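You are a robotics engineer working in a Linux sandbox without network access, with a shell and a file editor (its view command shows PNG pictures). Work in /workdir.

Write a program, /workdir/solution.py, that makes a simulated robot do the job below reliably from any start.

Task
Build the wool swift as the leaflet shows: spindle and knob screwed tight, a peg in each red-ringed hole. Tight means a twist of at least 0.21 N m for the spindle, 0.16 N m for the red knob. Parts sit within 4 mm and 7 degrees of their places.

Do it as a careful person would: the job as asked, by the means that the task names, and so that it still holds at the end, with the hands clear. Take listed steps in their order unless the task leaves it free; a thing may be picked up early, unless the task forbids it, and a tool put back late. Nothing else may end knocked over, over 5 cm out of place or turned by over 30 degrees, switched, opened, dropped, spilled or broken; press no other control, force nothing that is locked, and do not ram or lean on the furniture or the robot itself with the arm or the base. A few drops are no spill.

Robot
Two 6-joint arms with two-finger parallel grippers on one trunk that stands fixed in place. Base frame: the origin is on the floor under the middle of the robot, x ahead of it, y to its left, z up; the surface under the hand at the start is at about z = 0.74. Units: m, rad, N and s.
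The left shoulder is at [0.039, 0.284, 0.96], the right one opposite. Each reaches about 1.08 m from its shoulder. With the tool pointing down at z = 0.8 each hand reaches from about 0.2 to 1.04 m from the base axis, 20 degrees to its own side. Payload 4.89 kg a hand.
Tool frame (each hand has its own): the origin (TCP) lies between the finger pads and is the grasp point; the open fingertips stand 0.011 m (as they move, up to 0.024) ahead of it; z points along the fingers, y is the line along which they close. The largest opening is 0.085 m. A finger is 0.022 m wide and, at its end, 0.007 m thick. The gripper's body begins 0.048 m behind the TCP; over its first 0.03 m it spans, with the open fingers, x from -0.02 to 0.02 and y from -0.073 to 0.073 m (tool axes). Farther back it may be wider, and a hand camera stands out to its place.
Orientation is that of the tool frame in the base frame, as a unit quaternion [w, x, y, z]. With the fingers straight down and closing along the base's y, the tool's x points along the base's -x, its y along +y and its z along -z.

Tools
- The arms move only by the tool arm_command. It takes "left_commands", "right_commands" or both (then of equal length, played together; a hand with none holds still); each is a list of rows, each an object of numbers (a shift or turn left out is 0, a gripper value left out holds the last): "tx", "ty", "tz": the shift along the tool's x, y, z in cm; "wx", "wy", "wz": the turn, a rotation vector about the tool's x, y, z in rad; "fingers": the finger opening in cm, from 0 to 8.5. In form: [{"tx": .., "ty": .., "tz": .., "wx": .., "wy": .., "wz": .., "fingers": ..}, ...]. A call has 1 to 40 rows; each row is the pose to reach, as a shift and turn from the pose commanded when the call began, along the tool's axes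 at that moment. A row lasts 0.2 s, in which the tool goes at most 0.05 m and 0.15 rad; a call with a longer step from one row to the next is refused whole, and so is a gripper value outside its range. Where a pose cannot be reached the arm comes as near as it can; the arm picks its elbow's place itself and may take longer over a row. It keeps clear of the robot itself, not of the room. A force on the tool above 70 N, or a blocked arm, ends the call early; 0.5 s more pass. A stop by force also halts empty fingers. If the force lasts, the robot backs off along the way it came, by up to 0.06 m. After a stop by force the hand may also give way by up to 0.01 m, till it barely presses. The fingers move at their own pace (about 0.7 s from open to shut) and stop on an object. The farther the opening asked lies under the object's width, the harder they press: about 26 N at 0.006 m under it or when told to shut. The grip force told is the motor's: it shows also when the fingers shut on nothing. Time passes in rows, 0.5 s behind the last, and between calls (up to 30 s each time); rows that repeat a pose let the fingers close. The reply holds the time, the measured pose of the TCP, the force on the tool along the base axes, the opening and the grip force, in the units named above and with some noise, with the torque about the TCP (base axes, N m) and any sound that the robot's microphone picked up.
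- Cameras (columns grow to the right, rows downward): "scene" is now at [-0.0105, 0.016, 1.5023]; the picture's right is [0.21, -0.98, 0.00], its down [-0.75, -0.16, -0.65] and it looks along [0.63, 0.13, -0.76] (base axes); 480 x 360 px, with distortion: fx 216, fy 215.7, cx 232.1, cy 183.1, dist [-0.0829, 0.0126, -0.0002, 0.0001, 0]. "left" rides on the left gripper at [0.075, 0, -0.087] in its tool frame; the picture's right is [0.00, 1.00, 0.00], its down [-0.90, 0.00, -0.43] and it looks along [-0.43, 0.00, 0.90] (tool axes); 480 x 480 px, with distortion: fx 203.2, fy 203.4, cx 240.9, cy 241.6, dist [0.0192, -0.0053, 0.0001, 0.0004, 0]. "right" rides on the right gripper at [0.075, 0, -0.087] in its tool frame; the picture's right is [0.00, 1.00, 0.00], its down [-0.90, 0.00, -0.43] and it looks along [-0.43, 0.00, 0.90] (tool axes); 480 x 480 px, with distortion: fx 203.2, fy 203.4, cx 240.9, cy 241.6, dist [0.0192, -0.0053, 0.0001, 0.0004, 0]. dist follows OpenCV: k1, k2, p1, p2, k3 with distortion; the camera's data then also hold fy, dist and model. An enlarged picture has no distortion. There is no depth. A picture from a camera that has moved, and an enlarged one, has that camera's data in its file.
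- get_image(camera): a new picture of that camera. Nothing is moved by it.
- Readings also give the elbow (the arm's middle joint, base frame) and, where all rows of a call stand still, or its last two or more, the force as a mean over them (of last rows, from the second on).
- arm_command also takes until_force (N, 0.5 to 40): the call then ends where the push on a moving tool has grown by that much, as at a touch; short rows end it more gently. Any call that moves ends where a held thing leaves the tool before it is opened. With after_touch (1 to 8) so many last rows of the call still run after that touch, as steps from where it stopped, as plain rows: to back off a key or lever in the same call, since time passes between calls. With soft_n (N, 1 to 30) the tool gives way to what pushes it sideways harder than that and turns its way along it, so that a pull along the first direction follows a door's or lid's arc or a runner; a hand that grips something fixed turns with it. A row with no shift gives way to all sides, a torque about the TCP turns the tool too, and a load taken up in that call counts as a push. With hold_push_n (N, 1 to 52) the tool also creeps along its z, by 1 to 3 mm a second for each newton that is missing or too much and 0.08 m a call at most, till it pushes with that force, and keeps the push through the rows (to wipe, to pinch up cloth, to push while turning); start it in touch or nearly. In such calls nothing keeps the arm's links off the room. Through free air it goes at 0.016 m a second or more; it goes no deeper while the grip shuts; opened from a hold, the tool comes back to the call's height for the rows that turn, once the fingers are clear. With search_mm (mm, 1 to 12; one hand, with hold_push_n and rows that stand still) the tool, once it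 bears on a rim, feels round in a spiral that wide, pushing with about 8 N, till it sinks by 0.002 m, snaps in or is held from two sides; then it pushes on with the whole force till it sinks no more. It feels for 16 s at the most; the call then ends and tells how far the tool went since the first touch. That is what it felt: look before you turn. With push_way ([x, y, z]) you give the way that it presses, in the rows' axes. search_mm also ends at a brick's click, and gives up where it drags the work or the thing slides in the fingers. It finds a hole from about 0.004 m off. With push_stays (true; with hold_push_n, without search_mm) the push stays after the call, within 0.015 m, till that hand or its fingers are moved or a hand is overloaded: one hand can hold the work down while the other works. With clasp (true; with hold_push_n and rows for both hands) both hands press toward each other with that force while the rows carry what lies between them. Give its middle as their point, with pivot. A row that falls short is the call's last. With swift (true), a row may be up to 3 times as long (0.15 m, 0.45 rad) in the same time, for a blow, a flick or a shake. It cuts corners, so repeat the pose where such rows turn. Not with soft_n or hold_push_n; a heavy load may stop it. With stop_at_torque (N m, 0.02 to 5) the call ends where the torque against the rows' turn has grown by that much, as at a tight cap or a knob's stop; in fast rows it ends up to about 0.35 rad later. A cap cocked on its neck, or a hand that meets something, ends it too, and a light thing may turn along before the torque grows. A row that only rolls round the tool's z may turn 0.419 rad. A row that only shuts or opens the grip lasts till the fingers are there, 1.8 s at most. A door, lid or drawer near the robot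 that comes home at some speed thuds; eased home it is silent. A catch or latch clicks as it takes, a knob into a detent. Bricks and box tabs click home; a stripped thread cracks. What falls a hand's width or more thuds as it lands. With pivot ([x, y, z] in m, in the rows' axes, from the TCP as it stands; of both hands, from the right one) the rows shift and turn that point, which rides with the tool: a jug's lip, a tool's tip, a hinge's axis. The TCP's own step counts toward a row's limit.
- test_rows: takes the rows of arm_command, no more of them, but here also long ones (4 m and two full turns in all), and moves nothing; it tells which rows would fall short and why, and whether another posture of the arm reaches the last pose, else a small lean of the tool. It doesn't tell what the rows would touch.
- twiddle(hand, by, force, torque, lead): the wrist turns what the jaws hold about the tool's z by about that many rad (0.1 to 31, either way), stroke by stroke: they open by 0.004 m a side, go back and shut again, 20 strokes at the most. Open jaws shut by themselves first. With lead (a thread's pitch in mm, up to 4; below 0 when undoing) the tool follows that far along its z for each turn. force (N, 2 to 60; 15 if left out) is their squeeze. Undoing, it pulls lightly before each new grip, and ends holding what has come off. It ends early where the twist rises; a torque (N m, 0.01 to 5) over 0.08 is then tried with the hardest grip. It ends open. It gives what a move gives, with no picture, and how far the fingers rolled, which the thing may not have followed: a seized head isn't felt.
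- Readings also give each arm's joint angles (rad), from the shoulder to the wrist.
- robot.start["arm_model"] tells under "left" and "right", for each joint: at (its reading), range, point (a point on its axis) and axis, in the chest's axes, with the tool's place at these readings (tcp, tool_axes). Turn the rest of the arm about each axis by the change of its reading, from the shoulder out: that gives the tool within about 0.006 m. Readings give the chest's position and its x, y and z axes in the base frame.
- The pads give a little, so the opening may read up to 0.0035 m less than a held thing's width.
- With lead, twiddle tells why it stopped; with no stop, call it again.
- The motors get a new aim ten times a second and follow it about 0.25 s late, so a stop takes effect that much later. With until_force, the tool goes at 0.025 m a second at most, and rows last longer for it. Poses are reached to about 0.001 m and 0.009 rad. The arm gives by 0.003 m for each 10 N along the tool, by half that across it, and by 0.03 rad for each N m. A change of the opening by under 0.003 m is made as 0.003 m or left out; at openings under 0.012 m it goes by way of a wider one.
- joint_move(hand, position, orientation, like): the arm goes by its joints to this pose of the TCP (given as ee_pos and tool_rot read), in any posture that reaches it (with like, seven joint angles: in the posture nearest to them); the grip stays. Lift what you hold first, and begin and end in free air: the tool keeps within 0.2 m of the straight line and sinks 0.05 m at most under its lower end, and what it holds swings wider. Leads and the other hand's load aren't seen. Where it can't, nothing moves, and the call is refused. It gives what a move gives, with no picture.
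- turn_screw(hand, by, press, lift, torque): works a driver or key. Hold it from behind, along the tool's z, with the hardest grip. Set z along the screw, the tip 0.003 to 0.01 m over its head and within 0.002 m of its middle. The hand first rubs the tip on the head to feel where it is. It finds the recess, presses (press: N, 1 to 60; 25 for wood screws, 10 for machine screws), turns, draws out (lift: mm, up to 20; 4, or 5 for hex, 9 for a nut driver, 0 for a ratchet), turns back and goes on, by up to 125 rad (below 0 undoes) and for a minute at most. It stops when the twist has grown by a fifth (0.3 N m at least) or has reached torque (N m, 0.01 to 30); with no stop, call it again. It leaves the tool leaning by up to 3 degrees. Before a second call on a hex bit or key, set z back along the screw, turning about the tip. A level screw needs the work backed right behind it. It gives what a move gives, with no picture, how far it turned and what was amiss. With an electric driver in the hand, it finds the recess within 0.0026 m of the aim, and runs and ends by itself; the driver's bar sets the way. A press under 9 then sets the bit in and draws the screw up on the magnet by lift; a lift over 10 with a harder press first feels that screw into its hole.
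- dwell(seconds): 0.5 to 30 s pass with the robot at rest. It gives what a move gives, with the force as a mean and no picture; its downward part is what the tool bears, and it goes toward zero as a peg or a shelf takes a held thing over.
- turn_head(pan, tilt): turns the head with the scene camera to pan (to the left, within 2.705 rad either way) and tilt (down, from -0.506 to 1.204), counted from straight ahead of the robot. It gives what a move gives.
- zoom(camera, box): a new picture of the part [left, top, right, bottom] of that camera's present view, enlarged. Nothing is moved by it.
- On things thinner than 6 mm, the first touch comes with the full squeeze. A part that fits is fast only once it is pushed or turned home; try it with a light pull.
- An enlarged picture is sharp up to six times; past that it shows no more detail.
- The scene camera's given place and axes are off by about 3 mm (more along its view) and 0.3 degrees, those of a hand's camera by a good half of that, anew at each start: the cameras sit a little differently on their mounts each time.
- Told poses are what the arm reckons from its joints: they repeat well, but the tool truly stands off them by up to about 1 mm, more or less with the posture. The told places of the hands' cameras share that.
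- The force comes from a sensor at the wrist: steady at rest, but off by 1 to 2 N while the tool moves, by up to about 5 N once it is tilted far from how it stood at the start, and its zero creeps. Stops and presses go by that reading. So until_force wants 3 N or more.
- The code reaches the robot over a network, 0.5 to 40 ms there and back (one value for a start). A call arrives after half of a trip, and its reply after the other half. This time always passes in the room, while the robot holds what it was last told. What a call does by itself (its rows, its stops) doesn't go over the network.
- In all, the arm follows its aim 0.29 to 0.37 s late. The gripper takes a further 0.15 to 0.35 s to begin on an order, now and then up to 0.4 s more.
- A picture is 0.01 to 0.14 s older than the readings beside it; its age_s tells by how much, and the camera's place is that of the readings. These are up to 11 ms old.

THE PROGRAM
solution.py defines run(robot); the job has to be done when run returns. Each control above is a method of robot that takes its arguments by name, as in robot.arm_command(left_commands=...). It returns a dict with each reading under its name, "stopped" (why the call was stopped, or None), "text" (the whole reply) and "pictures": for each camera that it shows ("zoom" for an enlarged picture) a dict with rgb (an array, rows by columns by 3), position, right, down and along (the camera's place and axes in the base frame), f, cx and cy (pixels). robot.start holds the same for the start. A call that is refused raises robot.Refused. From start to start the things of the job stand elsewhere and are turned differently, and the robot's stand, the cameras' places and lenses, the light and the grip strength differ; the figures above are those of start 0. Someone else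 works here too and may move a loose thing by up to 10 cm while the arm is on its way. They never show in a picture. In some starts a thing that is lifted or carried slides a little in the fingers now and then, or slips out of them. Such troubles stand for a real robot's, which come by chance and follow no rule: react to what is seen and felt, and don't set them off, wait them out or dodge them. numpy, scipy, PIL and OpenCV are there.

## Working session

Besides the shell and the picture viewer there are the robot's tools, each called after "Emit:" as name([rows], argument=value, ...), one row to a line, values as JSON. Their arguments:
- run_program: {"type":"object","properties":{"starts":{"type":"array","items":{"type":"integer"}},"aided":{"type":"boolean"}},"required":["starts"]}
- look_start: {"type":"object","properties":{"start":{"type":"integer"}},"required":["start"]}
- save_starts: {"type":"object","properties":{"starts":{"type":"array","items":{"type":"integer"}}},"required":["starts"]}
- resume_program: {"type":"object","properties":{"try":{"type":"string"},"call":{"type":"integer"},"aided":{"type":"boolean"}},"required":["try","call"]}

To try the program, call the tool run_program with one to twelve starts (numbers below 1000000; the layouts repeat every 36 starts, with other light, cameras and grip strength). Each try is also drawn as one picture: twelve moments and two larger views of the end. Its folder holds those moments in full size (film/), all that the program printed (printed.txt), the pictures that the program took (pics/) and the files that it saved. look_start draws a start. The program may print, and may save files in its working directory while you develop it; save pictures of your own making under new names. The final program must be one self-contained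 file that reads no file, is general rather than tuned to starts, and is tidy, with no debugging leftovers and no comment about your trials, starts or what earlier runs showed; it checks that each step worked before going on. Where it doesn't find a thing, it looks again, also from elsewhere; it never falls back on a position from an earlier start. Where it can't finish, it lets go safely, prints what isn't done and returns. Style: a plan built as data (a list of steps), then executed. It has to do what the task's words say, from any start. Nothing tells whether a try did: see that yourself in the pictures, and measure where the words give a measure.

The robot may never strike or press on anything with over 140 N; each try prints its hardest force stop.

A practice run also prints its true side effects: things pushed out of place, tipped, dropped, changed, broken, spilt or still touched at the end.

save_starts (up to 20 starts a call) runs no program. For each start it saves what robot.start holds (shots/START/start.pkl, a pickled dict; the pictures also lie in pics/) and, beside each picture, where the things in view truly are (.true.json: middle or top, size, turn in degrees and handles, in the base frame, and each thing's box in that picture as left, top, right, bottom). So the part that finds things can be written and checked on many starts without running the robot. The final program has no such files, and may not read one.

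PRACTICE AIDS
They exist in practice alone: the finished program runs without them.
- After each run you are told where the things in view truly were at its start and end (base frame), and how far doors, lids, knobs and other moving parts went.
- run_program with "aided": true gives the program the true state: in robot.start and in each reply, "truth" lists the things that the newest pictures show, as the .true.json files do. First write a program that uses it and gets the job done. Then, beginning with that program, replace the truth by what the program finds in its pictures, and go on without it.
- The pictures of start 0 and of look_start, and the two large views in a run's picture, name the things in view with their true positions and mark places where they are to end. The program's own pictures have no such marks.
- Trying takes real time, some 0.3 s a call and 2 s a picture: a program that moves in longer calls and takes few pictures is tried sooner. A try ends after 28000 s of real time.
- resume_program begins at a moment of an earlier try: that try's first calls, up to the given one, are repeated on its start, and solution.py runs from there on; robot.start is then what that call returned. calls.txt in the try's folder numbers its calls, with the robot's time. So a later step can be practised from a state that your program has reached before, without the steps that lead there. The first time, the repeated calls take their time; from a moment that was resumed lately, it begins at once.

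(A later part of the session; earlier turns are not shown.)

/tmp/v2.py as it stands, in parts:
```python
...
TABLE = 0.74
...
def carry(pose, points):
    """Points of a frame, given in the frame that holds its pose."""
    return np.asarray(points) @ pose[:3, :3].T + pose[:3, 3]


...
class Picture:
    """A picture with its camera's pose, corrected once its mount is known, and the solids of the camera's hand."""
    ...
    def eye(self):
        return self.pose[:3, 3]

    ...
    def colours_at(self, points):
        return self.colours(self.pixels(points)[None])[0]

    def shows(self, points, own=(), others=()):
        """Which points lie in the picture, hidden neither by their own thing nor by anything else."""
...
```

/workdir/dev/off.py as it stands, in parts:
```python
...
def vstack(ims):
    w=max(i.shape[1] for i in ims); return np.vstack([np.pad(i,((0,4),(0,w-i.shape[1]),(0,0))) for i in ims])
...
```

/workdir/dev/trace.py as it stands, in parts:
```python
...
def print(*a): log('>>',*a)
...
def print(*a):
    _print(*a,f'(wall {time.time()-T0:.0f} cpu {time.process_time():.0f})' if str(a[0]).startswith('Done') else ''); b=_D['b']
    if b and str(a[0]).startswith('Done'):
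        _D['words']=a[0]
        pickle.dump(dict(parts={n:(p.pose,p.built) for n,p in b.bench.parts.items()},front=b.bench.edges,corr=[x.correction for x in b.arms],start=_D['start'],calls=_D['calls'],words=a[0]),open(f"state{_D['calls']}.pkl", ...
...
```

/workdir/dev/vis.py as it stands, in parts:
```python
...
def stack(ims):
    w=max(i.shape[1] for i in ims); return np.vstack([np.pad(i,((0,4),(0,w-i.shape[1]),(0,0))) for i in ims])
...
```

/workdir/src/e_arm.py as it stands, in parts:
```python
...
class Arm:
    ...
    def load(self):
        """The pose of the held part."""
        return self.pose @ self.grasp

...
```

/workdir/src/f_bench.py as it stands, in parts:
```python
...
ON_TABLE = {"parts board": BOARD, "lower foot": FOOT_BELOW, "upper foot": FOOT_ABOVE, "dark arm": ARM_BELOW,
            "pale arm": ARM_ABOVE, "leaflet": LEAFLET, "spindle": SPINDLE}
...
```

```bash
cd /workdir && ls shots | sort -n | paste -s; sed -n '/^# Colours as spans/,/^$/p' src/b_models.py; sed -n '/^FOOT_BELOW/,/^LEAFLET/p' src/b_models.py; ls runs | cut -d_ -f1 | uniq -c | awk '{printf "%s:%s ",$2,$1}'; grep -n "def data_of" -A6 dev/off.py
```

```text
0	1	2	3	4	5	6	7	8	9	10	11	12	13	14	15	16	17	18	19	33	34	124	129	1000	1001	1002	1003	1004	1005	1006	1007	1008	1009	1010	1011	1012	1013	1014	1015	1016	1017
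# Colours as spans of log(red / green), log(blue / green) and brightness.
GREEN = ((-0.45, -0.08), (-0.35, -0.05), (0.1, 0.9))
BROWN = ((0.17, 0.70), (-0.70, -0.05), (0.1, 0.72))
CREAM = ((0.00, 0.14), (-0.32, -0.07), (0.6, 1.1))
BIRCH = ((0.00, 0.19), (-0.36, -0.07), (0.55, 1.1))
PINE = ((0.04, 0.28), (-0.55, -0.12), (0.45, 1.1))
BRASS = ((0.03, 0.35), (-1.20, -0.25), (0.3, 1.1))
RED = ((0.55, 2.50), (-0.25, 0.20), (0.0, 0.7))
WHITE = ((-0.04, 0.05), (-0.06, 0.04), (0.7, 1.1))
STEEL = ((-0.32, 0.10), (-0.10, 0.28), (0.05, 1.1))

FOOT_BELOW = bar_kind(260, 45, 26, True, GREEN)
FOOT_ABOVE = bar_kind(260, 45, 26, False, GREEN)
ARM_BELOW = bar_kind(400, 36, 18, True, BROWN, PEG_HOLES)
ARM_ABOVE = bar_kind(400, 36, 18, False, CREAM, PEG_HOLES)
SPACER = ring_kind(19, 22, BROWN)
BEARING = ring_kind(21, 9, WHITE)
COLLAR = ring_kind(13, 9, BRASS)
KNOB = Kind(knob_shape(), RED, spots((-7, 7), (-7, 7), [4]), [resting(12.5), resting(17, 90), resting(12.5, 180)],
            [Hold(-4, 34, 6)], True, 0.0)
WHEEL = Hold(0, 32, 12)
SHAFT = Hold(27, 8, 6)
SPINDLE = Kind(spindle_shape(), STEEL, spots([0], [0], (-15, 0, 20, 40, 60)), [resting(16.8, 99.8)],
               [SHAFT, WHEEL, Hold(0, 14, -5.5, on_faces=True, cost=0.8)], True, 0.0, True)
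PEG = Kind(peg_shape(), BIRCH, spots([0], [0], (5, 20, 35, 50, 65, 77)), [resting(8.5, 89.2)],
           [Hold(76, 19, 15), Hold(40, 14, 6)], True, 0.0, True)
BOARD = Kind(board_shape(), PINE, spots((-55, 0, 55), range(-150, 151, 50), [12]), [resting(12)])
LEAFLET = Kind(leaflet_shape(), WHITE, spots([5], range(-200, 201, 25), [7]), [resting(0)], period=2 * np.pi)
001:1 003:1 004:1 005:1 006:1 007:12 008:1 009:1 010:1 011:1 012:1 013:1 014:1 015:1 016:1 017:1 018:1 019:1 020:1 021:1 022:1 023:1 024:1 025:1 026:1 027:1 028:1 029:1 030:3 031:4 032:6 033:6 034:2 035:4 036:2 037:2 038:1 039:1 040:1 041:1 042:1 043:2 044:4 045:2 046:4 047:4 048:4 050:1 051:1 052:1 053:4 054:6 055:2 056:1 057:1 058:1 059:1 060:12 061:12 26:def data_of(run,n):
27-    f=glob.glob(f'/workdir/runs/{run}*/pics/{n:03d}_zoom.json')[0]
28-    d=json.load(open(f)); d['rgb']=np.array(Image.open(f[:-5]+'.png').convert('RGB')); return d
29-def draw(picture,bodies,others=(),k=1.5,base=None):
30-    im=np.ascontiguousarray(cv2.resize(u8(picture.rgb),None,fx=k,fy=k,interpolation=cv2.INTER_CUBIC)) if base is None else base
31-    v=EdgeProfiles(picture,bodies,others,MM); off,tr=v.nearest(0.3*MM)
32-    for px,t in zip(v.pixels,tr): cv2.circle(im,tuple(np.rint(((px+0.5)*k-0.5)*8).astype(int).tolist()),10,(0,255,0) if t>0.25 else (255,0,0),-1,cv2.LINE_AA,3)
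```

```bash
cd /workdir && cat > dev/t_cast.py <<'EOF'
exec(open('/workdir/dev/off.py').read())
BN=pickle.load(open('/workdir/dev/benches.pkl','rb'))
RUNS={}
for d in sorted(glob.glob('/workdir/runs/0[3-6]*_start*')):
    Z_=sorted(int(f.split('/')[-1][:3]) for f in glob.glob(d+'/pics/*_zoom.json'))
    if len(Z_)>=8 and Z_[:8]==[4,5,7,8,12,13,16,17]: RUNS[int(d.split('start')[1])]=d.split('/')[-1]
def chroma(rgb):
    r,g,b=np.moveaxis(rgb+0.02,-1,0); return np.stack([np.log(r/g),np.log(b/g),g],-1)
def raw(run,n):
    from PIL import Image
    f=f'/workdir/runs/{run}/pics/{n:03d}_zoom'; d=json.load(open(f+'.json')); d['rgb']=np.array(Image.open(f+'.png').convert('RGB')); return d
if __name__=='__main__':
    grid=np.array([(x,y,TABLE) for x in np.arange(0.42,0.95,0.01) for y in np.arange(-0.3,0.7,0.01)])
    out={}
    for s,run in sorted(RUNS.items()):
        poses=BN[s%36][0]
        for side,ns in (('L',(4,5,7,8)),('R',(12,13,16,17))):
            P=[Picture(raw(run,n),np.eye(4),[]) for n in ns]
            row={'table':np.median(np.vstack([chroma(p.colours_at(grid))[p.shows(grid)] for p in P]),0)}
            for name in ('pale arm','dark arm','lower foot','upper foot','parts board'):
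                pts=carry(poses[name],ON_TABLE[name].spots); c=np.vstack([chroma(p.colours_at(pts))[p.shows(pts)] for p in P])
                if len(c)>6: row[name]=np.median(c,0)
            out[s,side]=row
    pickle.dump(out,open('/tmp/cast.pkl','wb'))
    T=np.array([r['table'] for r in out.values()]); print(len(T),'table',np.percentile(T,[0,5,25,50,75,95,100],axis=0).T.round(2))
    for k in np.argsort(T[:,1]-T[:,0])[[0,1,2,3,4,5,-3,-2,-1]]: print(list(out)[k],{n[:5]:v.round(2).tolist() for n,v in list(out.values())[k].items()})
    for name in ('pale arm','dark arm','lower foot','upper foot','parts board'):
        A=np.array([np.r_[r['table'],r[name]] for r in out.values() if name in r])
        print(name,len(A),'median',np.median(A[:,3:],0).round(2),*[f"slope {np.polyfit(A[:,i],A[:,3+i],1)[0]:.2f} sd {A[:,3+i].std():.3f}->{(A[:,3+i]-np.polyval(np.polyfit(A[:,i],A[:,3+i],1),A[:,i])).std():.3f}" for i in (0,1)])
EOF
python3 dev/t_cast.py
```

```text
146 table [[-0.19 -0.16 -0.13 -0.1  -0.08 -0.04  0.03]
 [-0.    0.03  0.05  0.07  0.09  0.11  0.15]
 [ 0.53  0.61  0.67  0.71  0.75  0.81  0.92]]
(129, 'L') {'table': [0.029999999329447746, -0.0, 0.6200000047683716], 'pale ': [0.23000000417232513, -0.20999999344348907, 0.8100000023841858], 'dark ': [0.5, -0.36000001430511475, 0.3799999952316284], 'lower': [-0.009999999776482582, -0.20999999344348907, 0.550000011920929]}
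(23, 'R') {'table': [-0.009999999776482582, 0.0, 0.6700000166893005], 'lower': [-0.07999999821186066, -0.25999999046325684, 0.5], 'upper': [-0.03999999910593033, -0.20999999344348907, 0.5799999833106995], 'parts': [0.1899999976158142, -0.30000001192092896, 0.8199999928474426]}
(137, 'L') {'table': [-0.009999999776482582, 0.029999999329447746, 0.7699999809265137], 'pale ': [0.07999999821186066, -0.11999999731779099, 0.8999999761581421], 'dark ': [0.1899999976158142, -0.09000000357627869, 0.5400000214576721], 'lower': [-0.029999999329447746, -0.10999999940395355, 0.7699999809265137], 'upper': [-0.029999999329447746, -0.10999999940395355, 0.7900000214576721]}
(112, 'R') {'table': [-0.019999999552965164, 0.029999999329447746, 0.699999988079071], 'lower': [-0.09000000357627869, -0.1599999964237213, 0.6399999856948853], 'upper': [-0.07999999821186066, -0.15000000596046448, 0.6499999761581421], 'parts': [0.18000000715255737, -0.2199999988079071, 0.800000011920929]}
(32, 'R') {'table': [-0.029999999329447746, 0.029999999329447746, 0.7200000286102295], 'lower': [-0.07000000029802322, -0.17000000178813934, 0.6200000047683716], 'upper': [-0.10000000149011612, -0.2199999988079071, 0.6100000143051147], 'parts': [0.17000000178813934, -0.3400000035762787, 0.8100000023841858]}
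(21, 'L') {'table': [-0.029999999329447746, 0.03999999910593033, 0.7400000095367432], 'pale ': [0.07999999821186066, -0.12999999523162842, 0.9300000071525574], 'dark ': [0.4399999976158142, -0.3499999940395355, 0.3499999940395355], 'lower': [-0.12999999523162842, -0.20000000298023224, 0.5400000214576721]}
(0, 'L') {'table': [-0.1599999964237213, 0.14000000059604645, 0.7099999785423279], 'pale ': [0.05000000074505806, -0.10000000149011612, 0.8600000143051147], 'dark ': [0.27000001072883606, -0.10999999940395355, 0.5099999904632568], 'lower': [-0.18000000715255737, -0.05999999865889549, 0.6499999761581421]}
(113, 'L') {'table': [-0.1599999964237213, 0.12999999523162842, 0.800000011920929], 'pale ': [0.019999999552965164, -0.05999999865889549, 0.9800000190734863], 'dark ': [0.23000000417232513, -0.07000000029802322, 0.6200000047683716], 'lower': [-0.25, -0.03999999910593033, 0.6800000071525574]}
(18, 'R') {'table': [-0.1899999976158142, 0.15000000596046448, 0.7300000190734863], 'dark ': [0.2199999988079071, -0.10999999940395355, 0.47999998927116394], 'lower': [-0.25, -0.029999999329447746, 0.6700000166893005], 'upper': [-0.23000000417232513, -0.019999999552965164, 0.699999988079071], 'parts': [0.029999999329447746, -0.10000000149011612, 0.8700000047683716]}
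pale arm 73 median [ 0.06 -0.13  0.88] slope 0.61 sd 0.033->0.023 slope 0.70 sd 0.033->0.029
dark arm 83 median [ 0.27 -0.18  0.51] slope 0.87 sd 0.069->0.060 slope 1.25 sd 0.066->0.058
lower foot 131 median [-0.16 -0.12  0.62] slope 0.94 sd 0.045->0.026 slope 1.25 sd 0.046->0.033
upper foot 133 median [-0.15 -0.11  0.66] slope 0.93 sd 0.039->0.022 slope 1.04 sd 0.041->0.031
parts board 73 median [ 0.11 -0.23  0.82] slope 0.72 sd 0.032->0.022 slope 1.28 sd 0.062->0.053
```

```bash
cd /workdir && ls && wc -l src/*.py && cat dev/t_cast.py && ls runs | tail -20
```

```text
dev
pics
runs
shots
solution.py
src
start0
   204 src/a_geometry.py
   246 src/b_models.py
   195 src/c_vision.py
   184 src/d_search.py
   248 src/e_arm.py
   258 src/f_bench.py
   231 src/g_grips.py
   189 src/h_moves.py
   377 src/i_builder.py
    65 src/j_plan.py
  2197 total
exec(open('/workdir/dev/off.py').read())
BN=pickle.load(open('/workdir/dev/benches.pkl','rb'))
RUNS={}
for d in sorted(glob.glob('/workdir/runs/0[3-6]*_start*')):
    Z_=sorted(int(f.split('/')[-1][:3]) for f in glob.glob(d+'/pics/*_zoom.json'))
    if len(Z_)>=8 and Z_[:8]==[4,5,7,8,12,13,16,17]: RUNS[int(d.split('start')[1])]=d.split('/')[-1]
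def chroma(rgb):
    r,g,b=np.moveaxis(rgb+0.02,-1,0); return np.stack([np.log(r/g),np.log(b/g),g],-1)
def raw(run,n):
    from PIL import Image
    f=f'/workdir/runs/{run}/pics/{n:03d}_zoom'; d=json.load(open(f+'.json')); d['rgb']=np.array(Image.open(f+'.png').convert('RGB')); return d
if __name__=='__main__':
    grid=np.array([(x,y,TABLE) for x in np.arange(0.42,0.95,0.01) for y in np.arange(-0.3,0.7,0.01)])
    out={}
    for s,run in sorted(RUNS.items()):
        poses=BN[s%36][0]
        for side,ns in (('L',(4,5,7,8)),('R',(12,13,16,17))):
            P=[Picture(raw(run,n),np.eye(4),[]) for n in ns]
            row={'table':np.median(np.vstack([chroma(p.colours_at(grid))[p.shows(grid)] for p in P]),0)}
            for name in ('pale arm','dark arm','lower foot','upper foot','parts board'):
                pts=carry(poses[name],ON_TABLE[name].spots); c=np.vstack([chroma(p.colours_at(pts))[p.shows(pts)] for p in P])
                if len(c)>6: row[name]=np.median(c,0)
            out[s,side]=row
    pickle.dump(out,open('/tmp/cast.pkl','wb'))
    T=np.array([r['table'] for r in out.values()]); print(len(T),'table',np.percentile(T,[0,5,25,50,75,95,100],axis=0).T.round(2))
    for k in np.argsort(T[:,1]-T[:,0])[[0,1,2,3,4,5,-3,-2,-1]]: print(list(out)[k],{n[:5]:v.round(2).tolist() for n,v in list(out.values())[k].items()})
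    for name in ('pale arm','dark arm','lower foot','upper foot','parts board'):
        A=np.array([np.r_[r['table'],r[name]] for r in out.values() if name in r])
        print(name,len(A),'median',np.median(A[:,3:],0).round(2),*[f"slope {np.polyfit(A[:,i],A[:,3+i],1)[0]:.2f} sd {A[:,3+i].std():.3f}->{(A[:,3+i]-np.polyval(np.polyfit(A[:,i],A[:,3+i],1),A[:,i])).std():.3f}" for i in (0,1)])
060_start114
060_start115
060_start116
060_start117
060_start118
060_start121
060_start122
060_start123
061_start124
061_start125
061_start126
061_start128
061_start129
061_start132
061_start134
061_start135
061_start136
061_start137
061_start139
061_start140
```

```bash
cd /workdir && cat src/a_*.py src/b_*.py src/c_*.py
```

```text
"""Builds the wool swift of the leaflet with two arms and their hand cameras.

Every part has a small model. A survey finds the parts roughly, and before each grasp and each
fit the model's edges are matched to a close picture. The leaflet's steps are listed in PLAN.
"""
import functools
import itertools
from dataclasses import dataclass, field, replace

import cv2
import numpy as np
from scipy.optimize import linprog
from scipy.spatial.transform import Rotation

MM = 0.001
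DEG = np.pi / 180
TABLE = 0.74
X, Y, Z = np.eye(3)


class Trouble(Exception):
    """A step did not go as it should."""


def succeeds(action, *arguments):
    try:
        action(*arguments)
    except Trouble as trouble:
        print(f"Trouble: {trouble}.")
        return False
    return True


# ---------------------------------------------------------------- poses and solids

def frame(place=(0, 0, 0), turn=(0, 0, 0)):
    """A 4 x 4 pose from a place and a rotation vector."""
    pose = np.eye(4)
    pose[:3, :3] = cv2.Rodrigues(np.array(turn, float))[0]
    pose[:3, 3] = place
    return pose


def spin(turn):
    return frame(turn=turn)


def inverse(pose):
    back = np.eye(4)
    back[:3, :3] = pose[:3, :3].T
    back[:3, 3] = -pose[:3, :3].T @ pose[:3, 3]
    return back


def carry(pose, points):
    """Points of a frame, given in the frame that holds its pose."""
    return np.asarray(points) @ pose[:3, :3].T + pose[:3, 3]


def raised(pose, height):
    return frame(Z * height) @ pose


def turned_about(pose, centre, turn):
    return frame(centre, turn) @ frame(-np.asarray(centre)) @ pose


def turn_of(pose):
    return Rotation.from_matrix(pose[:3, :3]).as_rotvec()


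def unit(vector):
    return vector / np.maximum(np.linalg.norm(vector, axis=-1, keepdims=True), 1e-12)


def swing(start, end):
    """The shortest turn from one direction to another."""
    axis = np.cross(start, end)
    return unit(axis) * np.arctan2(np.linalg.norm(axis), np.dot(start, end))


def angle_between(first, second):
    return float(np.arctan2(np.linalg.norm(np.cross(first, second)), np.dot(first, second)))


def wrapped(angle, period=2 * np.pi):
    return (angle + period / 2) % period - period / 2


def bearing(vector):
    return float(np.arctan2(vector[1], vector[0]))


def gap(first, second):
    """The distance between the origins of two poses."""
    return float(np.linalg.norm(first[:3, 3] - second[:3, 3]))


def gap_across(first, second):
    """The distance between the origins of two poses, seen from above."""
    return float(np.linalg.norm(first[:2, 3] - second[:2, 3]))


def toward(degrees):
    """The level direction with this bearing."""
    return np.array([np.cos(degrees * DEG), np.sin(degrees * DEG), 0.0])


def level_directions(step=15):
    return np.array([toward(angle) for angle in range(0, 360, step)])


def spread(low, high, step):
    return np.linspace(low, high, max(2, int(np.ceil(abs(high - low) / step)) + 1))


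def crowding(distance, least, enough):
    """Zero with enough room, rising to one at the least that will do, and infinite below that."""
    return np.inf if distance < least else max(0.0, (enough - distance) / (enough - least))


def cheapest(options, judge, patience=np.inf):
    """The best of (cost, option) pairs. A slow judge turns an option into (further cost, result)."""
    best, choice = np.inf, None
    for cost, option in sorted(options, key=lambda pair: pair[0]):
        if cost >= best or patience <= 0:
            break
        further, result = judge(option)
        patience -= np.isfinite(further)
        if cost + further < best:
            best, choice = cost + further, result
    return best, choice


@dataclass
class Solid:
    """A box, or a cylinder along its own z, with these half sizes."""
    pose: np.ndarray
    half: np.ndarray
    is_round: bool = False

    def moved(self, pose):
        return Solid(pose @ self.pose, self.half, self.is_round)

    def local(self, points):
        return (points - self.pose[:3, 3]) @ self.pose[:3, :3]

    def distance(self, points):
        """The signed distance of each point from the surface."""
        local = np.abs(self.local(points))
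        if self.is_round:
            over = np.stack([np.hypot(local[..., 0], local[..., 1]), local[..., 2]], -1) - self.half[1:]
        else:
            over = local - self.half
        return np.linalg.norm(np.maximum(over, 0), axis=-1) + np.minimum(over.max(-1), 0)

    def hides(self, eye, points, margin):
        """Which points this solid, grown by a margin, hides from the eye."""
        start = self.local(eye)
        way = self.local(points) - start
        way[np.abs(way) < 1e-9] = 1e-9
        half = np.maximum(self.half + margin, 1e-5)
        ends = np.stack([(-half - start) / way, (half - start) / way])
        enter, leave = ends.min(0).max(-1), ends.max(0).min(-1)
        if self.is_round:
            square = (way[:, :2] ** 2).sum(-1)
            middle = -(way[:, :2] @ start[:2]) / square
            chord = np.sqrt(np.maximum(middle ** 2 - (start[:2] @ start[:2] - half[0] ** 2) / square, 0))
            enter, leave = np.maximum(enter, middle - chord), np.minimum(leave, middle + chord)
        return np.maximum(enter, 0) < np.minimum(leave, 1)

    def skin(self, step):
        """Points spread over the surface."""
        axes = [spread(-half, half, step) for half in self.half]
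        if self.is_round:
            angles = spread(0, 2 * np.pi, step / self.half[0])[1:]
            points = [(self.half[0] * np.cos(a), self.half[0] * np.sin(a), z) for a in angles for z in axes[2]]
            points += [(0, 0, -self.half[2]), (0, 0, self.half[2])]
        else:
            grid = np.stack(np.meshgrid(*axes), -1).reshape(-1, 3)
            points = grid[(np.abs(grid) > self.half - 1e-9).any(-1)]
        return carry(self.pose, points)


def block(xs, ys, zs):
    """A box from its spans in mm."""
    spans = np.array([xs, ys, zs]) * MM
    return Solid(frame(spans.mean(1)), np.abs(spans[:, 1] - spans[:, 0]) / 2)


def drum(radius, low, high):
    """A cylinder round the z axis from its measures in mm."""
    return Solid(frame(Z * (low + high) / 2 * MM), np.array([radius, radius, (high - low) / 2]) * MM, True)


def clearance(points, solids, enough=0.05):
    """The least distance from the points to the solids, counted up to what is enough."""
    low, high = points.min(0), points.max(0)
    middle, radius = (low + high) / 2, np.linalg.norm(high - low) / 2
    least = enough
    for solid in solids:
        if np.linalg.norm(solid.pose[:3, 3] - middle) - np.linalg.norm(solid.half) - radius < least:
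            least = min(least, float(solid.distance(points).min()))
    return least


# ---------------------------------------------------------------- the parts' and the hand's shapes

@dataclass
class Shape:
    """What a thing fills and shows. Edges are short strokes: (middle, half span) pairs."""
    solids: list
    strokes: list = field(default_factory=list)
    barrels: list = field(default_factory=list)

    def line(self, start, end, step=6):
        start, end = np.array(start, float), np.array(end, float)
        count = int(np.ceil(np.linalg.norm(end - start) / step))
        span = (end - start) / count
        self.strokes += [np.array([start + span * (i + 0.5), span / 2]) * MM for i in range(count)]

    def circle(self, radius, z, x=0, count=None):
        count = count or int(np.clip(radius * 3, 16, 48))
        angles = np.arange(2 * count + 1) * np.pi / count
        rim = np.stack([x + radius * np.cos(angles), radius * np.sin(angles), np.full_like(angles, z)], -1) * MM
        self.strokes += [np.array([rim[i], (rim[i + 1] - rim[i - 1]) / 2]) for i in range(1, 2 * count, 2)]

    def edges(self, eye):
        """All strokes, with the outlines of the round sections as seen from the eye."""
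        outline = Shape([])
        for radius, low, high in self.barrels:
            opening = np.arccos(min(1.0, radius * MM / max(np.hypot(*eye[:2]), 1e-6)))
            for angle in bearing(eye) + np.array([opening, -opening]):
                x, y = radius * np.cos(angle), radius * np.sin(angle)
                outline.line((x, y, low), (x, y, high), step=2.5)
        return np.array(self.strokes + outline.strokes)

    def skin(self):
        return np.vstack([solid.skin(6 * MM) for solid in self.solids])


def bar_shape(length, width, height, notch_up, peg_holes=()):
    """A bar with a half-lap notch and a bore in its middle. The origin is the bar's middle."""
    x, y, z, notch = length / 2, width / 2, height / 2, width / 2 + 0.9
    shape = Shape([block((notch, x), (-y, y), (-z, z)), block((-x, -notch), (-y, y), (-z, z)),
                   block((-notch - 1, notch + 1), (-y, y), (-z, 0) if notch_up else (0, z))])
    open_z = z if notch_up else -z
    for side in (1, -1):
        shape.line((-x, side * y, -open_z), (x, side * y, -open_z))
        shape.line((-notch, side * y, 0), (notch, side * y, 0))
        shape.line((side * notch, -y, open_z), (side * notch, y, open_z), step=5)
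        for level in (z, -z):
            shape.line((side * x, -y, level), (side * x, y, level), step=3)
        for end in (1, -1):
            shape.line((end * notch, side * y, open_z), (end * x, side * y, open_z))
        for along in peg_holes:
            shape.circle(5.4, z, side * along, count=12)
            if along == RED_RING:
                shape.circle(13.0, z, side * along)
    shape.circle(4.25, 0 if notch_up else z, count=20)
    return shape


def notch_shape():
    """The two edges that show on top of a foot only if its notch is up."""
    shape = Shape([])
    for x in (-23.4, 23.4):
        shape.line((x, -19, 13), (x, 19, 13), step=9)
    return shape


def ring_shape(radius, height):
    shape = Shape([drum(radius, -height / 2, height / 2)], barrels=[(radius, -height / 2, height / 2)])
    shape.circle(radius, height / 2)
    shape.circle(radius, -height / 2)
    shape.circle(5.7, height / 2)
    return shape


def spindle_shape():
    """The origin is the middle of the thumb wheel; z runs along the long shaft."""
    shape = Shape([drum(3.7, -27.4, -6), drum(16, -6, 6), drum(15, -7, 7), drum(4, 6, 77)],
                  barrels=[(3.6, -26, -8), (16, -6, 6), (4, 8, 67), (3.6, 68, 76)])
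    for radius, z in ((16, 6), (16, -6), (15, 7), (15, -7), (3, 78), (3.6, -27.5)):
        shape.circle(radius, z, count=32 if radius > 10 else 16)
    return shape


def knob_shape():
    shape = Shape([drum(15.4, -12.5, 1), drum(14.4, 1, 8.5), drum(7, 8.5, 12.5)])
    for radius, z in ((16.1, -12.5), (15.3, 8.5), (5, -12.5)):
        shape.circle(radius, z)
    return shape


def peg_shape():
    """The origin is the middle of the shoulder that rests on the arm; the head is up."""
    shape = Shape([drum(5, -15, 0), drum(8.5, 0, 5), drum(7, 5, 73), drum(9.5, 73, 80), drum(5, 80, 85)],
                  barrels=[(5, -14, -1), (8.5, 0, 5), (7, 11, 66), (9.5, 73, 80)])
    for radius, z in ((8.7, 0), (9, 81), (5, -14.5)):
        shape.circle(radius, z)
    return shape


def board_shape():
    shape = Shape([block((-65, 65), (-160, 160), (-12, 12))])
    corners = [(65, 160), (-65, 160), (-65, -160), (65, -160)]
    for z in (12, -12):
        for start, end in zip(corners, corners[1:] + corners[:1]):
            shape.line((*start, z), (*end, z))
    return shape


def leaflet_shape():
    """A card that leans back along +x. The origin is the middle of its lower edge."""
    slope = np.array([0.58, 0, 0.815])
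    shape = Shape([Solid(frame(slope * 163 * MM + X * 3 * MM, swing(Z, slope)), np.array([2, 210, 163]) * MM),
                   block((25, 190), (-210, 210), (0, 25))])
    shape.line((0, -210, 2), (0, 210, 2))
    for y in (-210, 210):
        shape.line((0, y, 2), slope * 80 + (0, y, 2), step=3)
    return shape


def tip_reach(opening):
    """How far the fingertips stand ahead of the TCP."""
    return float(np.interp(opening / MM, (20, 36, 45, 60, 70, 85), (24, 22.9, 21.7, 18.8, 16, 10.8))) * MM


def hand_solids(opening):
    """The gripper, its camera and the wrist in the tool frame."""
    half, tip = opening / MM / 2, tip_reach(opening) / MM
    solids = [block((-17, 17), (-17, 17), (-60, -48)), block((-17, 17), (-40, 40), (-100, -60)),
              block((-53, -30), (-16, 16), (-120, -80)), drum(40, -142, -95), drum(45, -290, -142)]
    for side in (1, -1):
        solids += [block((-11, 11), (side * half, side * (half + 7)), (tip - 7, tip)),
                   block((-11, 11), (side * half, side * (half + 13.5)), (tip - 38, tip - 6.5)),
                   block((-15, 15), (side * (half + 1), side * (half + 32)), (tip - 56, tip - 38))]
        links = [((half + 7, tip - 43), (12.7, -76), 19.5), ((half + 26, tip - 50), (63, -62 - half * 0.66), 17.5)]
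        for start, end, width in links:
            start, end = (np.array([0, side * y, z]) * MM for y, z in (start, end))
            solids.append(Solid(frame((start + end) / 2, swing(Z, unit(start - end))),
                                np.array([width * MM, 6 * MM, np.linalg.norm(end - start) / 2 + 5 * MM])))
    return solids


@functools.cache
def hand_skin(opening_mm):
    solids = hand_solids(opening_mm * MM) + [CAMERA_BODY]
    return np.vstack([solid.skin(12 * MM if solid.is_round else 6 * MM) for solid in solids])


CAMERA_BODY = block((66, 102), (-22, 22), (-116, -78))
RED_RING = 150
PEG_HOLES = (80, 115, RED_RING, 180)

# Colours as spans of log(red / green), log(blue / green) and brightness.
GREEN = ((-0.45, -0.08), (-0.35, -0.05), (0.1, 0.9))
BROWN = ((0.17, 0.70), (-0.70, -0.05), (0.1, 0.72))
CREAM = ((0.00, 0.14), (-0.32, -0.07), (0.6, 1.1))
BIRCH = ((0.00, 0.19), (-0.36, -0.07), (0.55, 1.1))
PINE = ((0.04, 0.28), (-0.55, -0.12), (0.45, 1.1))
BRASS = ((0.03, 0.35), (-1.20, -0.25), (0.3, 1.1))
RED = ((0.55, 2.50), (-0.25, 0.20), (0.0, 0.7))
WHITE = ((-0.04, 0.05), (-0.06, 0.04), (0.7, 1.1))
STEEL = ((-0.32, 0.10), (-0.10, 0.28), (0.05, 1.1))


@dataclass
class Hold:
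    """Where the pads may take a part, in mm: how high on its axis, its width there, how far the tips
    may pass that point, how far along a bar, and whether they close along the axis."""
    height: float
    width: float
    depth: float
    aside: float = 0.0
    on_faces: bool = False
    cost: float = 0.0

    @property
    def opening(self):
        return (self.width + 14) * MM


@dataclass(eq=False)
class Kind:
    """A sort of thing: its shape, its colour at some spots, its ways to rest on a flat top and to be held."""
    shape: Shape
    colour: tuple
    spots: np.ndarray
    rests: list
    holds: list = field(default_factory=list)
    is_round: bool = False
    period: float = np.pi
    has_tip: bool = False

    @property
    def radius(self):
        return float(np.linalg.norm(np.array(self.shape.strokes)[:, 0], axis=-1).max())

    def period_at(self, pose):
        """After what turn about the vertical the thing looks the same; zero if after any."""
        return self.period if is_upright(pose) else 2 * np.pi


def is_upright(pose):
    return abs(pose[2, 2]) > 0.9


def spots(xs, ys, zs):
    return np.array(list(itertools.product(xs, ys, zs)), float) * MM


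def resting(height, lean=0.0):
    return frame(Z * height * MM, Y * lean * DEG)


def bar_kind(length, width, height, notch_up, colour, peg_holes=()):
    along = [x for x in np.linspace(-length / 2 + 6, length / 2 - 6, 14) if abs(abs(x) - RED_RING) > 14 and abs(x) > 28]
    depth = height / 2 - 2
    holds = [Hold(0, width, depth, width / 2 + 15), Hold(0, width, depth, -width / 2 - 15, cost=0.7),
             Hold(0, width, depth, width / 2 + 35, cost=1.5)]
    return Kind(bar_shape(length, width, height, notch_up, peg_holes), colour,
                spots(along, (-width / 3.2, width / 3.2), [height / 2]), [resting(height / 2)], holds)


def ring_kind(radius, height, colour):
    middle = (radius + 6) / 2 / np.sqrt(2)
    return Kind(ring_shape(radius, height), colour, spots((-middle, middle), (-middle, middle), [height / 4]),
                [resting(height / 2), resting(radius, 90)], [Hold(0, 2 * radius, 8)], True, 0.0)


FOOT_BELOW = bar_kind(260, 45, 26, True, GREEN)
FOOT_ABOVE = bar_kind(260, 45, 26, False, GREEN)
ARM_BELOW = bar_kind(400, 36, 18, True, BROWN, PEG_HOLES)
ARM_ABOVE = bar_kind(400, 36, 18, False, CREAM, PEG_HOLES)
SPACER = ring_kind(19, 22, BROWN)
BEARING = ring_kind(21, 9, WHITE)
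COLLAR = ring_kind(13, 9, BRASS)
KNOB = Kind(knob_shape(), RED, spots((-7, 7), (-7, 7), [4]), [resting(12.5), resting(17, 90), resting(12.5, 180)],
            [Hold(-4, 34, 6)], True, 0.0)
WHEEL = Hold(0, 32, 12)
SHAFT = Hold(27, 8, 6)
SPINDLE = Kind(spindle_shape(), STEEL, spots([0], [0], (-15, 0, 20, 40, 60)), [resting(16.8, 99.8)],
               [SHAFT, WHEEL, Hold(0, 14, -5.5, on_faces=True, cost=0.8)], True, 0.0, True)
PEG = Kind(peg_shape(), BIRCH, spots([0], [0], (5, 20, 35, 50, 65, 77)), [resting(8.5, 89.2)],
           [Hold(76, 19, 15), Hold(40, 14, 6)], True, 0.0, True)
BOARD = Kind(board_shape(), PINE, spots((-55, 0, 55), range(-150, 151, 50), [12]), [resting(12)])
LEAFLET = Kind(leaflet_shape(), WHITE, spots([5], range(-200, 201, 25), [7]), [resting(0)], period=2 * np.pi)


# ---------------------------------------------------------------- pictures and edge matching

MATCHED, WELL_MATCHED = 0.55, 0.78


class Picture:
    """A picture with its camera's pose, corrected once its mount is known, and the solids of the camera's hand."""

    def __init__(self, data, correction, hand):
        self.told = frame(data["position"])
        self.told[:3, :3] = np.stack([data["right"], data["down"], data["along"]], -1)
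        self.pose = self.told if correction is None else self.told @ correction
        self.doubt = twists_of(np.eye(4), (0, 0, 8 if correction is None else 0))
        self.focal = float(data["f"])
        self.centre = np.array([data["cx"], data["cy"]], float)
        self.rgb = cv2.GaussianBlur(np.asarray(data["rgb"], np.float32) / 255, (0, 0), 0.8)
        self.hand = hand

    @property
    def eye(self):
        return self.pose[:3, 3]

    def pixels(self, points):
        local = carry(inverse(self.pose), points)
        return self.focal * local[..., :2] / np.maximum(local[..., 2:], 1e-3) + self.centre

    def colours(self, pixels):
        maps = pixels.reshape(len(pixels), -1, 2).astype(np.float32)
        found = cv2.remap(self.rgb, maps, None, cv2.INTER_LINEAR, borderMode=cv2.BORDER_REPLICATE)
        return found.reshape(*pixels.shape[:-1], 3)

    def colours_at(self, points):
        return self.colours(self.pixels(points)[None])[0]

    def shows(self, points, own=(), others=()):
        """Which points lie in the picture, hidden neither by their own thing nor by anything else."""
        pixels = self.pixels(points)
        shown = ((pixels > 3) & (pixels < np.array(self.rgb.shape[1::-1]) - 4)).all(-1)
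        nearer = points + 2 * MM * unit(self.eye - points)
        for solids, margin, ends in ((own, -0.25, points), (others, 0.8, nearer), (self.hand, 1.5, points)):
            for solid in solids:
                shown[shown] &= ~solid.hides(self.eye, ends[shown], margin * MM)
        return shown


class EdgeProfiles:
    """How strongly a picture changes across each visible stroke of a model, near where it is expected."""

    def __init__(self, picture, bodies, others, reach):
        own = [solid.moved(pose) for shape, pose in bodies for solid in shape.solids]
        points, spans = [], []
        for shape, pose in bodies:
            strokes = shape.edges(carry(inverse(pose), picture.eye))
            points.append(carry(pose, strokes[:, 0]))
            spans.append(strokes[:, 1] @ pose[:3, :3].T)
        points, spans = np.vstack(points), np.vstack(spans)
        shown = picture.shows(points, own, others)
        self.picture, self.points = picture, points[shown]
        self.pixels = picture.pixels(self.points)
        along = picture.pixels(self.points + spans[shown]) - self.pixels
        self.normals = unit(along)[:, ::-1] * (1, -1)
        self.scale = picture.focal / np.linalg.norm(self.points - picture.eye, axis=-1)
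        self.half = int(min(reach * self.scale.max(initial=0), 150)) + 4
        self.strength = np.zeros((len(self.points), 2 * self.half + 1), np.float32)
        if len(self.points):
            across = np.arange(-self.half - 1, self.half + 2)[None, :, None, None] * self.normals[:, None, None]
            taps = np.linspace(-0.8, 0.8, 5)[None, None, :, None] * along[:, None, None]
            colour = picture.colours(self.pixels[:, None, None] + across + taps).mean(2)
            self.strength = np.linalg.norm(colour[:, 2:] - colour[:, :-2], axis=-1) / 2

    def shifts(self, twists, centre):
        """Pixels by which each stroke moves along its normal, for each small motion about a centre."""
        moves = twists[:, None, :3] + np.cross(twists[:, None, 3:], self.points - centre)
        moved = self.picture.pixels(self.points + moves * 0.01)
        return ((moved - self.pixels) * self.normals).sum(-1).T / 0.01

    def votes(self, shifts, slack):
        """For each column of shifts, the summed edge evidence within some slack of the shifted strokes."""
        evidence = self.strength / (self.strength + 0.03)
        width = 2 * int(round(slack * np.median(self.scale))) + 1
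        evidence = cv2.blur(cv2.dilate(evidence, np.ones((1, width), np.uint8)), (width, 1))
        columns = np.clip(np.rint(shifts).astype(int) + self.half, 0, 2 * self.half)
        return np.take_along_axis(evidence, columns, 1).sum(0)

    def nearest(self, slack):
        """The offset in pixels of the best edge near each stroke, and the trust in it."""
        strength = self.strength
        offsets = np.arange(1 - self.half, self.half)
        left, middle, right = strength[:, :-2], strength[:, 1:-1], strength[:, 2:]
        width = np.maximum(slack * self.scale, 1.2)[:, None]
        merit = (middle >= left) * (middle > right) * middle / (middle + 0.02) * np.exp(-0.5 * (offsets / width) ** 2)
        rows, best = np.arange(len(merit)), merit.argmax(1)
        left, middle, right = left[rows, best], middle[rows, best], right[rows, best]
        fraction = np.clip((right - left) / np.maximum(2 * (2 * middle - left - right), 1e-6), -0.5, 0.5)
        return offsets[best] + fraction, merit[rows, best]


def twists_of(axes, shift=(0, 0, 0), turn=(0, 0, 0)):
    """Motions along and about the axes of a pose, by these mm and degrees; those of size zero are left out."""
    rows = [np.r_[axis * size * MM, 0, 0, 0] for axis, size in zip(axes[:3, :3].T, shift) if size]
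    rows += [np.r_[0, 0, 0, axis * size * DEG] for axis, size in zip(axes[:3, :3].T, turn) if size]
    return np.array(rows).reshape(-1, 6)


def motion(twist, centre):
    return frame(centre + twist[:3], twist[3:]) @ frame(-centre)


@dataclass
class Match:
    """The motion that brings a model onto the picture's edges, and the share of strokes that found one,
    taken for the motion that they pin down worst."""
    motion: np.ndarray
    support: float
    strokes: int


def match(pictures, bodies, others, centre, wide, fine):
    """Fits rigidly joined bodies: a search over the wide motions, then least squares over all motions."""
    points = np.vstack([carry(pose, np.array(shape.strokes)[:, 0]) for shape, pose in bodies]) - centre
    travels = np.linalg.norm(wide[:, None, :3] + np.cross(wide[:, None, 3:], points), axis=-1).max(-1)
    fineness, shares = (20, (1.0, 0.22)) if len(wide) < 5 else (6, (1.0, 0.5, 0.25, 0.12))

    def profiles(moved, reach):
        placed = [(shape, moved @ pose) for shape, pose in bodies]
        found = [EdgeProfiles(picture, placed, others, reach) for picture in pictures]
        return [each for each in found if len(each.points)]

    moved = np.eye(4)
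    for share in shares:
        slack = max(share * travels.max() / fineness, 0.15 * MM)
        steps = [spread(-share, share, 2.001 * slack / travel) for travel in travels]
        grid = np.stack(np.meshgrid(*steps), -1).reshape(-1, len(wide))
        views = profiles(moved, share * travels.sum())
        if not views:
            return Match(np.eye(4), 0.0, 0)
        votes = sum(view.votes(view.shifts(wide, carry(moved, centre)) @ grid.T, slack) for view in views)
        best = grid[np.argmax(votes * (1 - 0.01 * (grid ** 2).sum(-1)))]
        moved = motion(best @ wide, carry(moved, centre)) @ moved

    twists = np.vstack([wide, fine])
    total = np.zeros(len(twists))
    for slack in (0.9, 0.6, 0.4, 0.3, 0.3):
        views = profiles(moved, (slack + 0.5) * 2 * MM)
        if not views:
            return Match(np.eye(4), 0.0, 0)
        shifts = np.vstack([view.shifts(twists, carry(moved, centre)) for view in views])
        offsets, trust = np.hstack([view.nearest(slack * MM) for view in views])
        weighted = shifts.T * trust / 1.5 ** 2
        step = np.linalg.solve(weighted @ shifts + np.eye(len(twists)), weighted @ offsets - total)
        total += step
        moved = motion(step @ twists, carry(moved, centre)) @ moved
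    trust = np.hstack([view.nearest(0.5 * MM)[1] for view in views])
    telling = np.c_[np.ones(len(trust)), shifts[:, :len(wide)] ** 2]
    return Match(moved, float(((trust > 0.25) @ telling / (telling.sum(0) + 1e-9)).min()), len(trust))


def best_of(matches):
    """The best of some matches, taken in the order of their likelihood; a good one ends the choice."""
    best = None
    for found in matches:
        if best is None or found.support > best.support + 0.08:
            best = found
        if best.support > WELL_MATCHED:
            break
    return best


def mount_correction(pictures, shape, pose, others):
    """How the camera truly sits, from pictures of one resting part taken with the hand turned differently."""
    mount_sizes, part_twists = ((2.5, 2.5, 2.5), (0.25, 0.25, 0.25)), twists_of(np.eye(4), (9, 9, 0.3), (0, 0, 3))
    lying = twists_of(np.eye(4), (10, 10, 8), (0, 0, 2))
    centre = pose[:3, 3]
    rows, offsets, trusts, correction = [], [], [], inverse(pictures[0].told) @ pictures[0].pose
    for picture in pictures:
        found = match([picture], [(shape, pose)], others, centre, lying, twists_of(np.eye(4), turn=(0.3, 0.3, 0)))
        if found.support < MATCHED:
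            continue
        view = EdgeProfiles(picture, [(shape, found.motion @ pose)], others, MM)
        offset, trust = view.nearest(0.3 * MM)
        expected = picture.pixels(carry(inverse(found.motion), view.points))
        offsets.append(offset + ((view.pixels - expected) * view.normals).sum(-1))
        trusts.append(trust)
        rows.append(np.hstack([-view.shifts(twists_of(picture.pose, *mount_sizes), picture.eye),
                               view.shifts(part_twists, centre)]))
    if len(rows) < 3:
        raise Trouble("too few good pictures to check the camera's mount")
    shifts, offsets = np.vstack(rows), np.hstack(offsets)
    weighted = shifts.T * np.hstack(trusts) / 3.0 ** 2
    step = np.linalg.solve(weighted @ shifts + np.eye(shifts.shape[1]), weighted @ offsets)
    if np.average((shifts @ step - offsets) ** 2, weights=np.hstack(trusts)) > 2.5 ** 2:
        raise Trouble("the pictures for checking the camera's mount disagree")
    return correction @ motion(step[:6] @ twists_of(np.eye(4), *mount_sizes), np.zeros(3))
```

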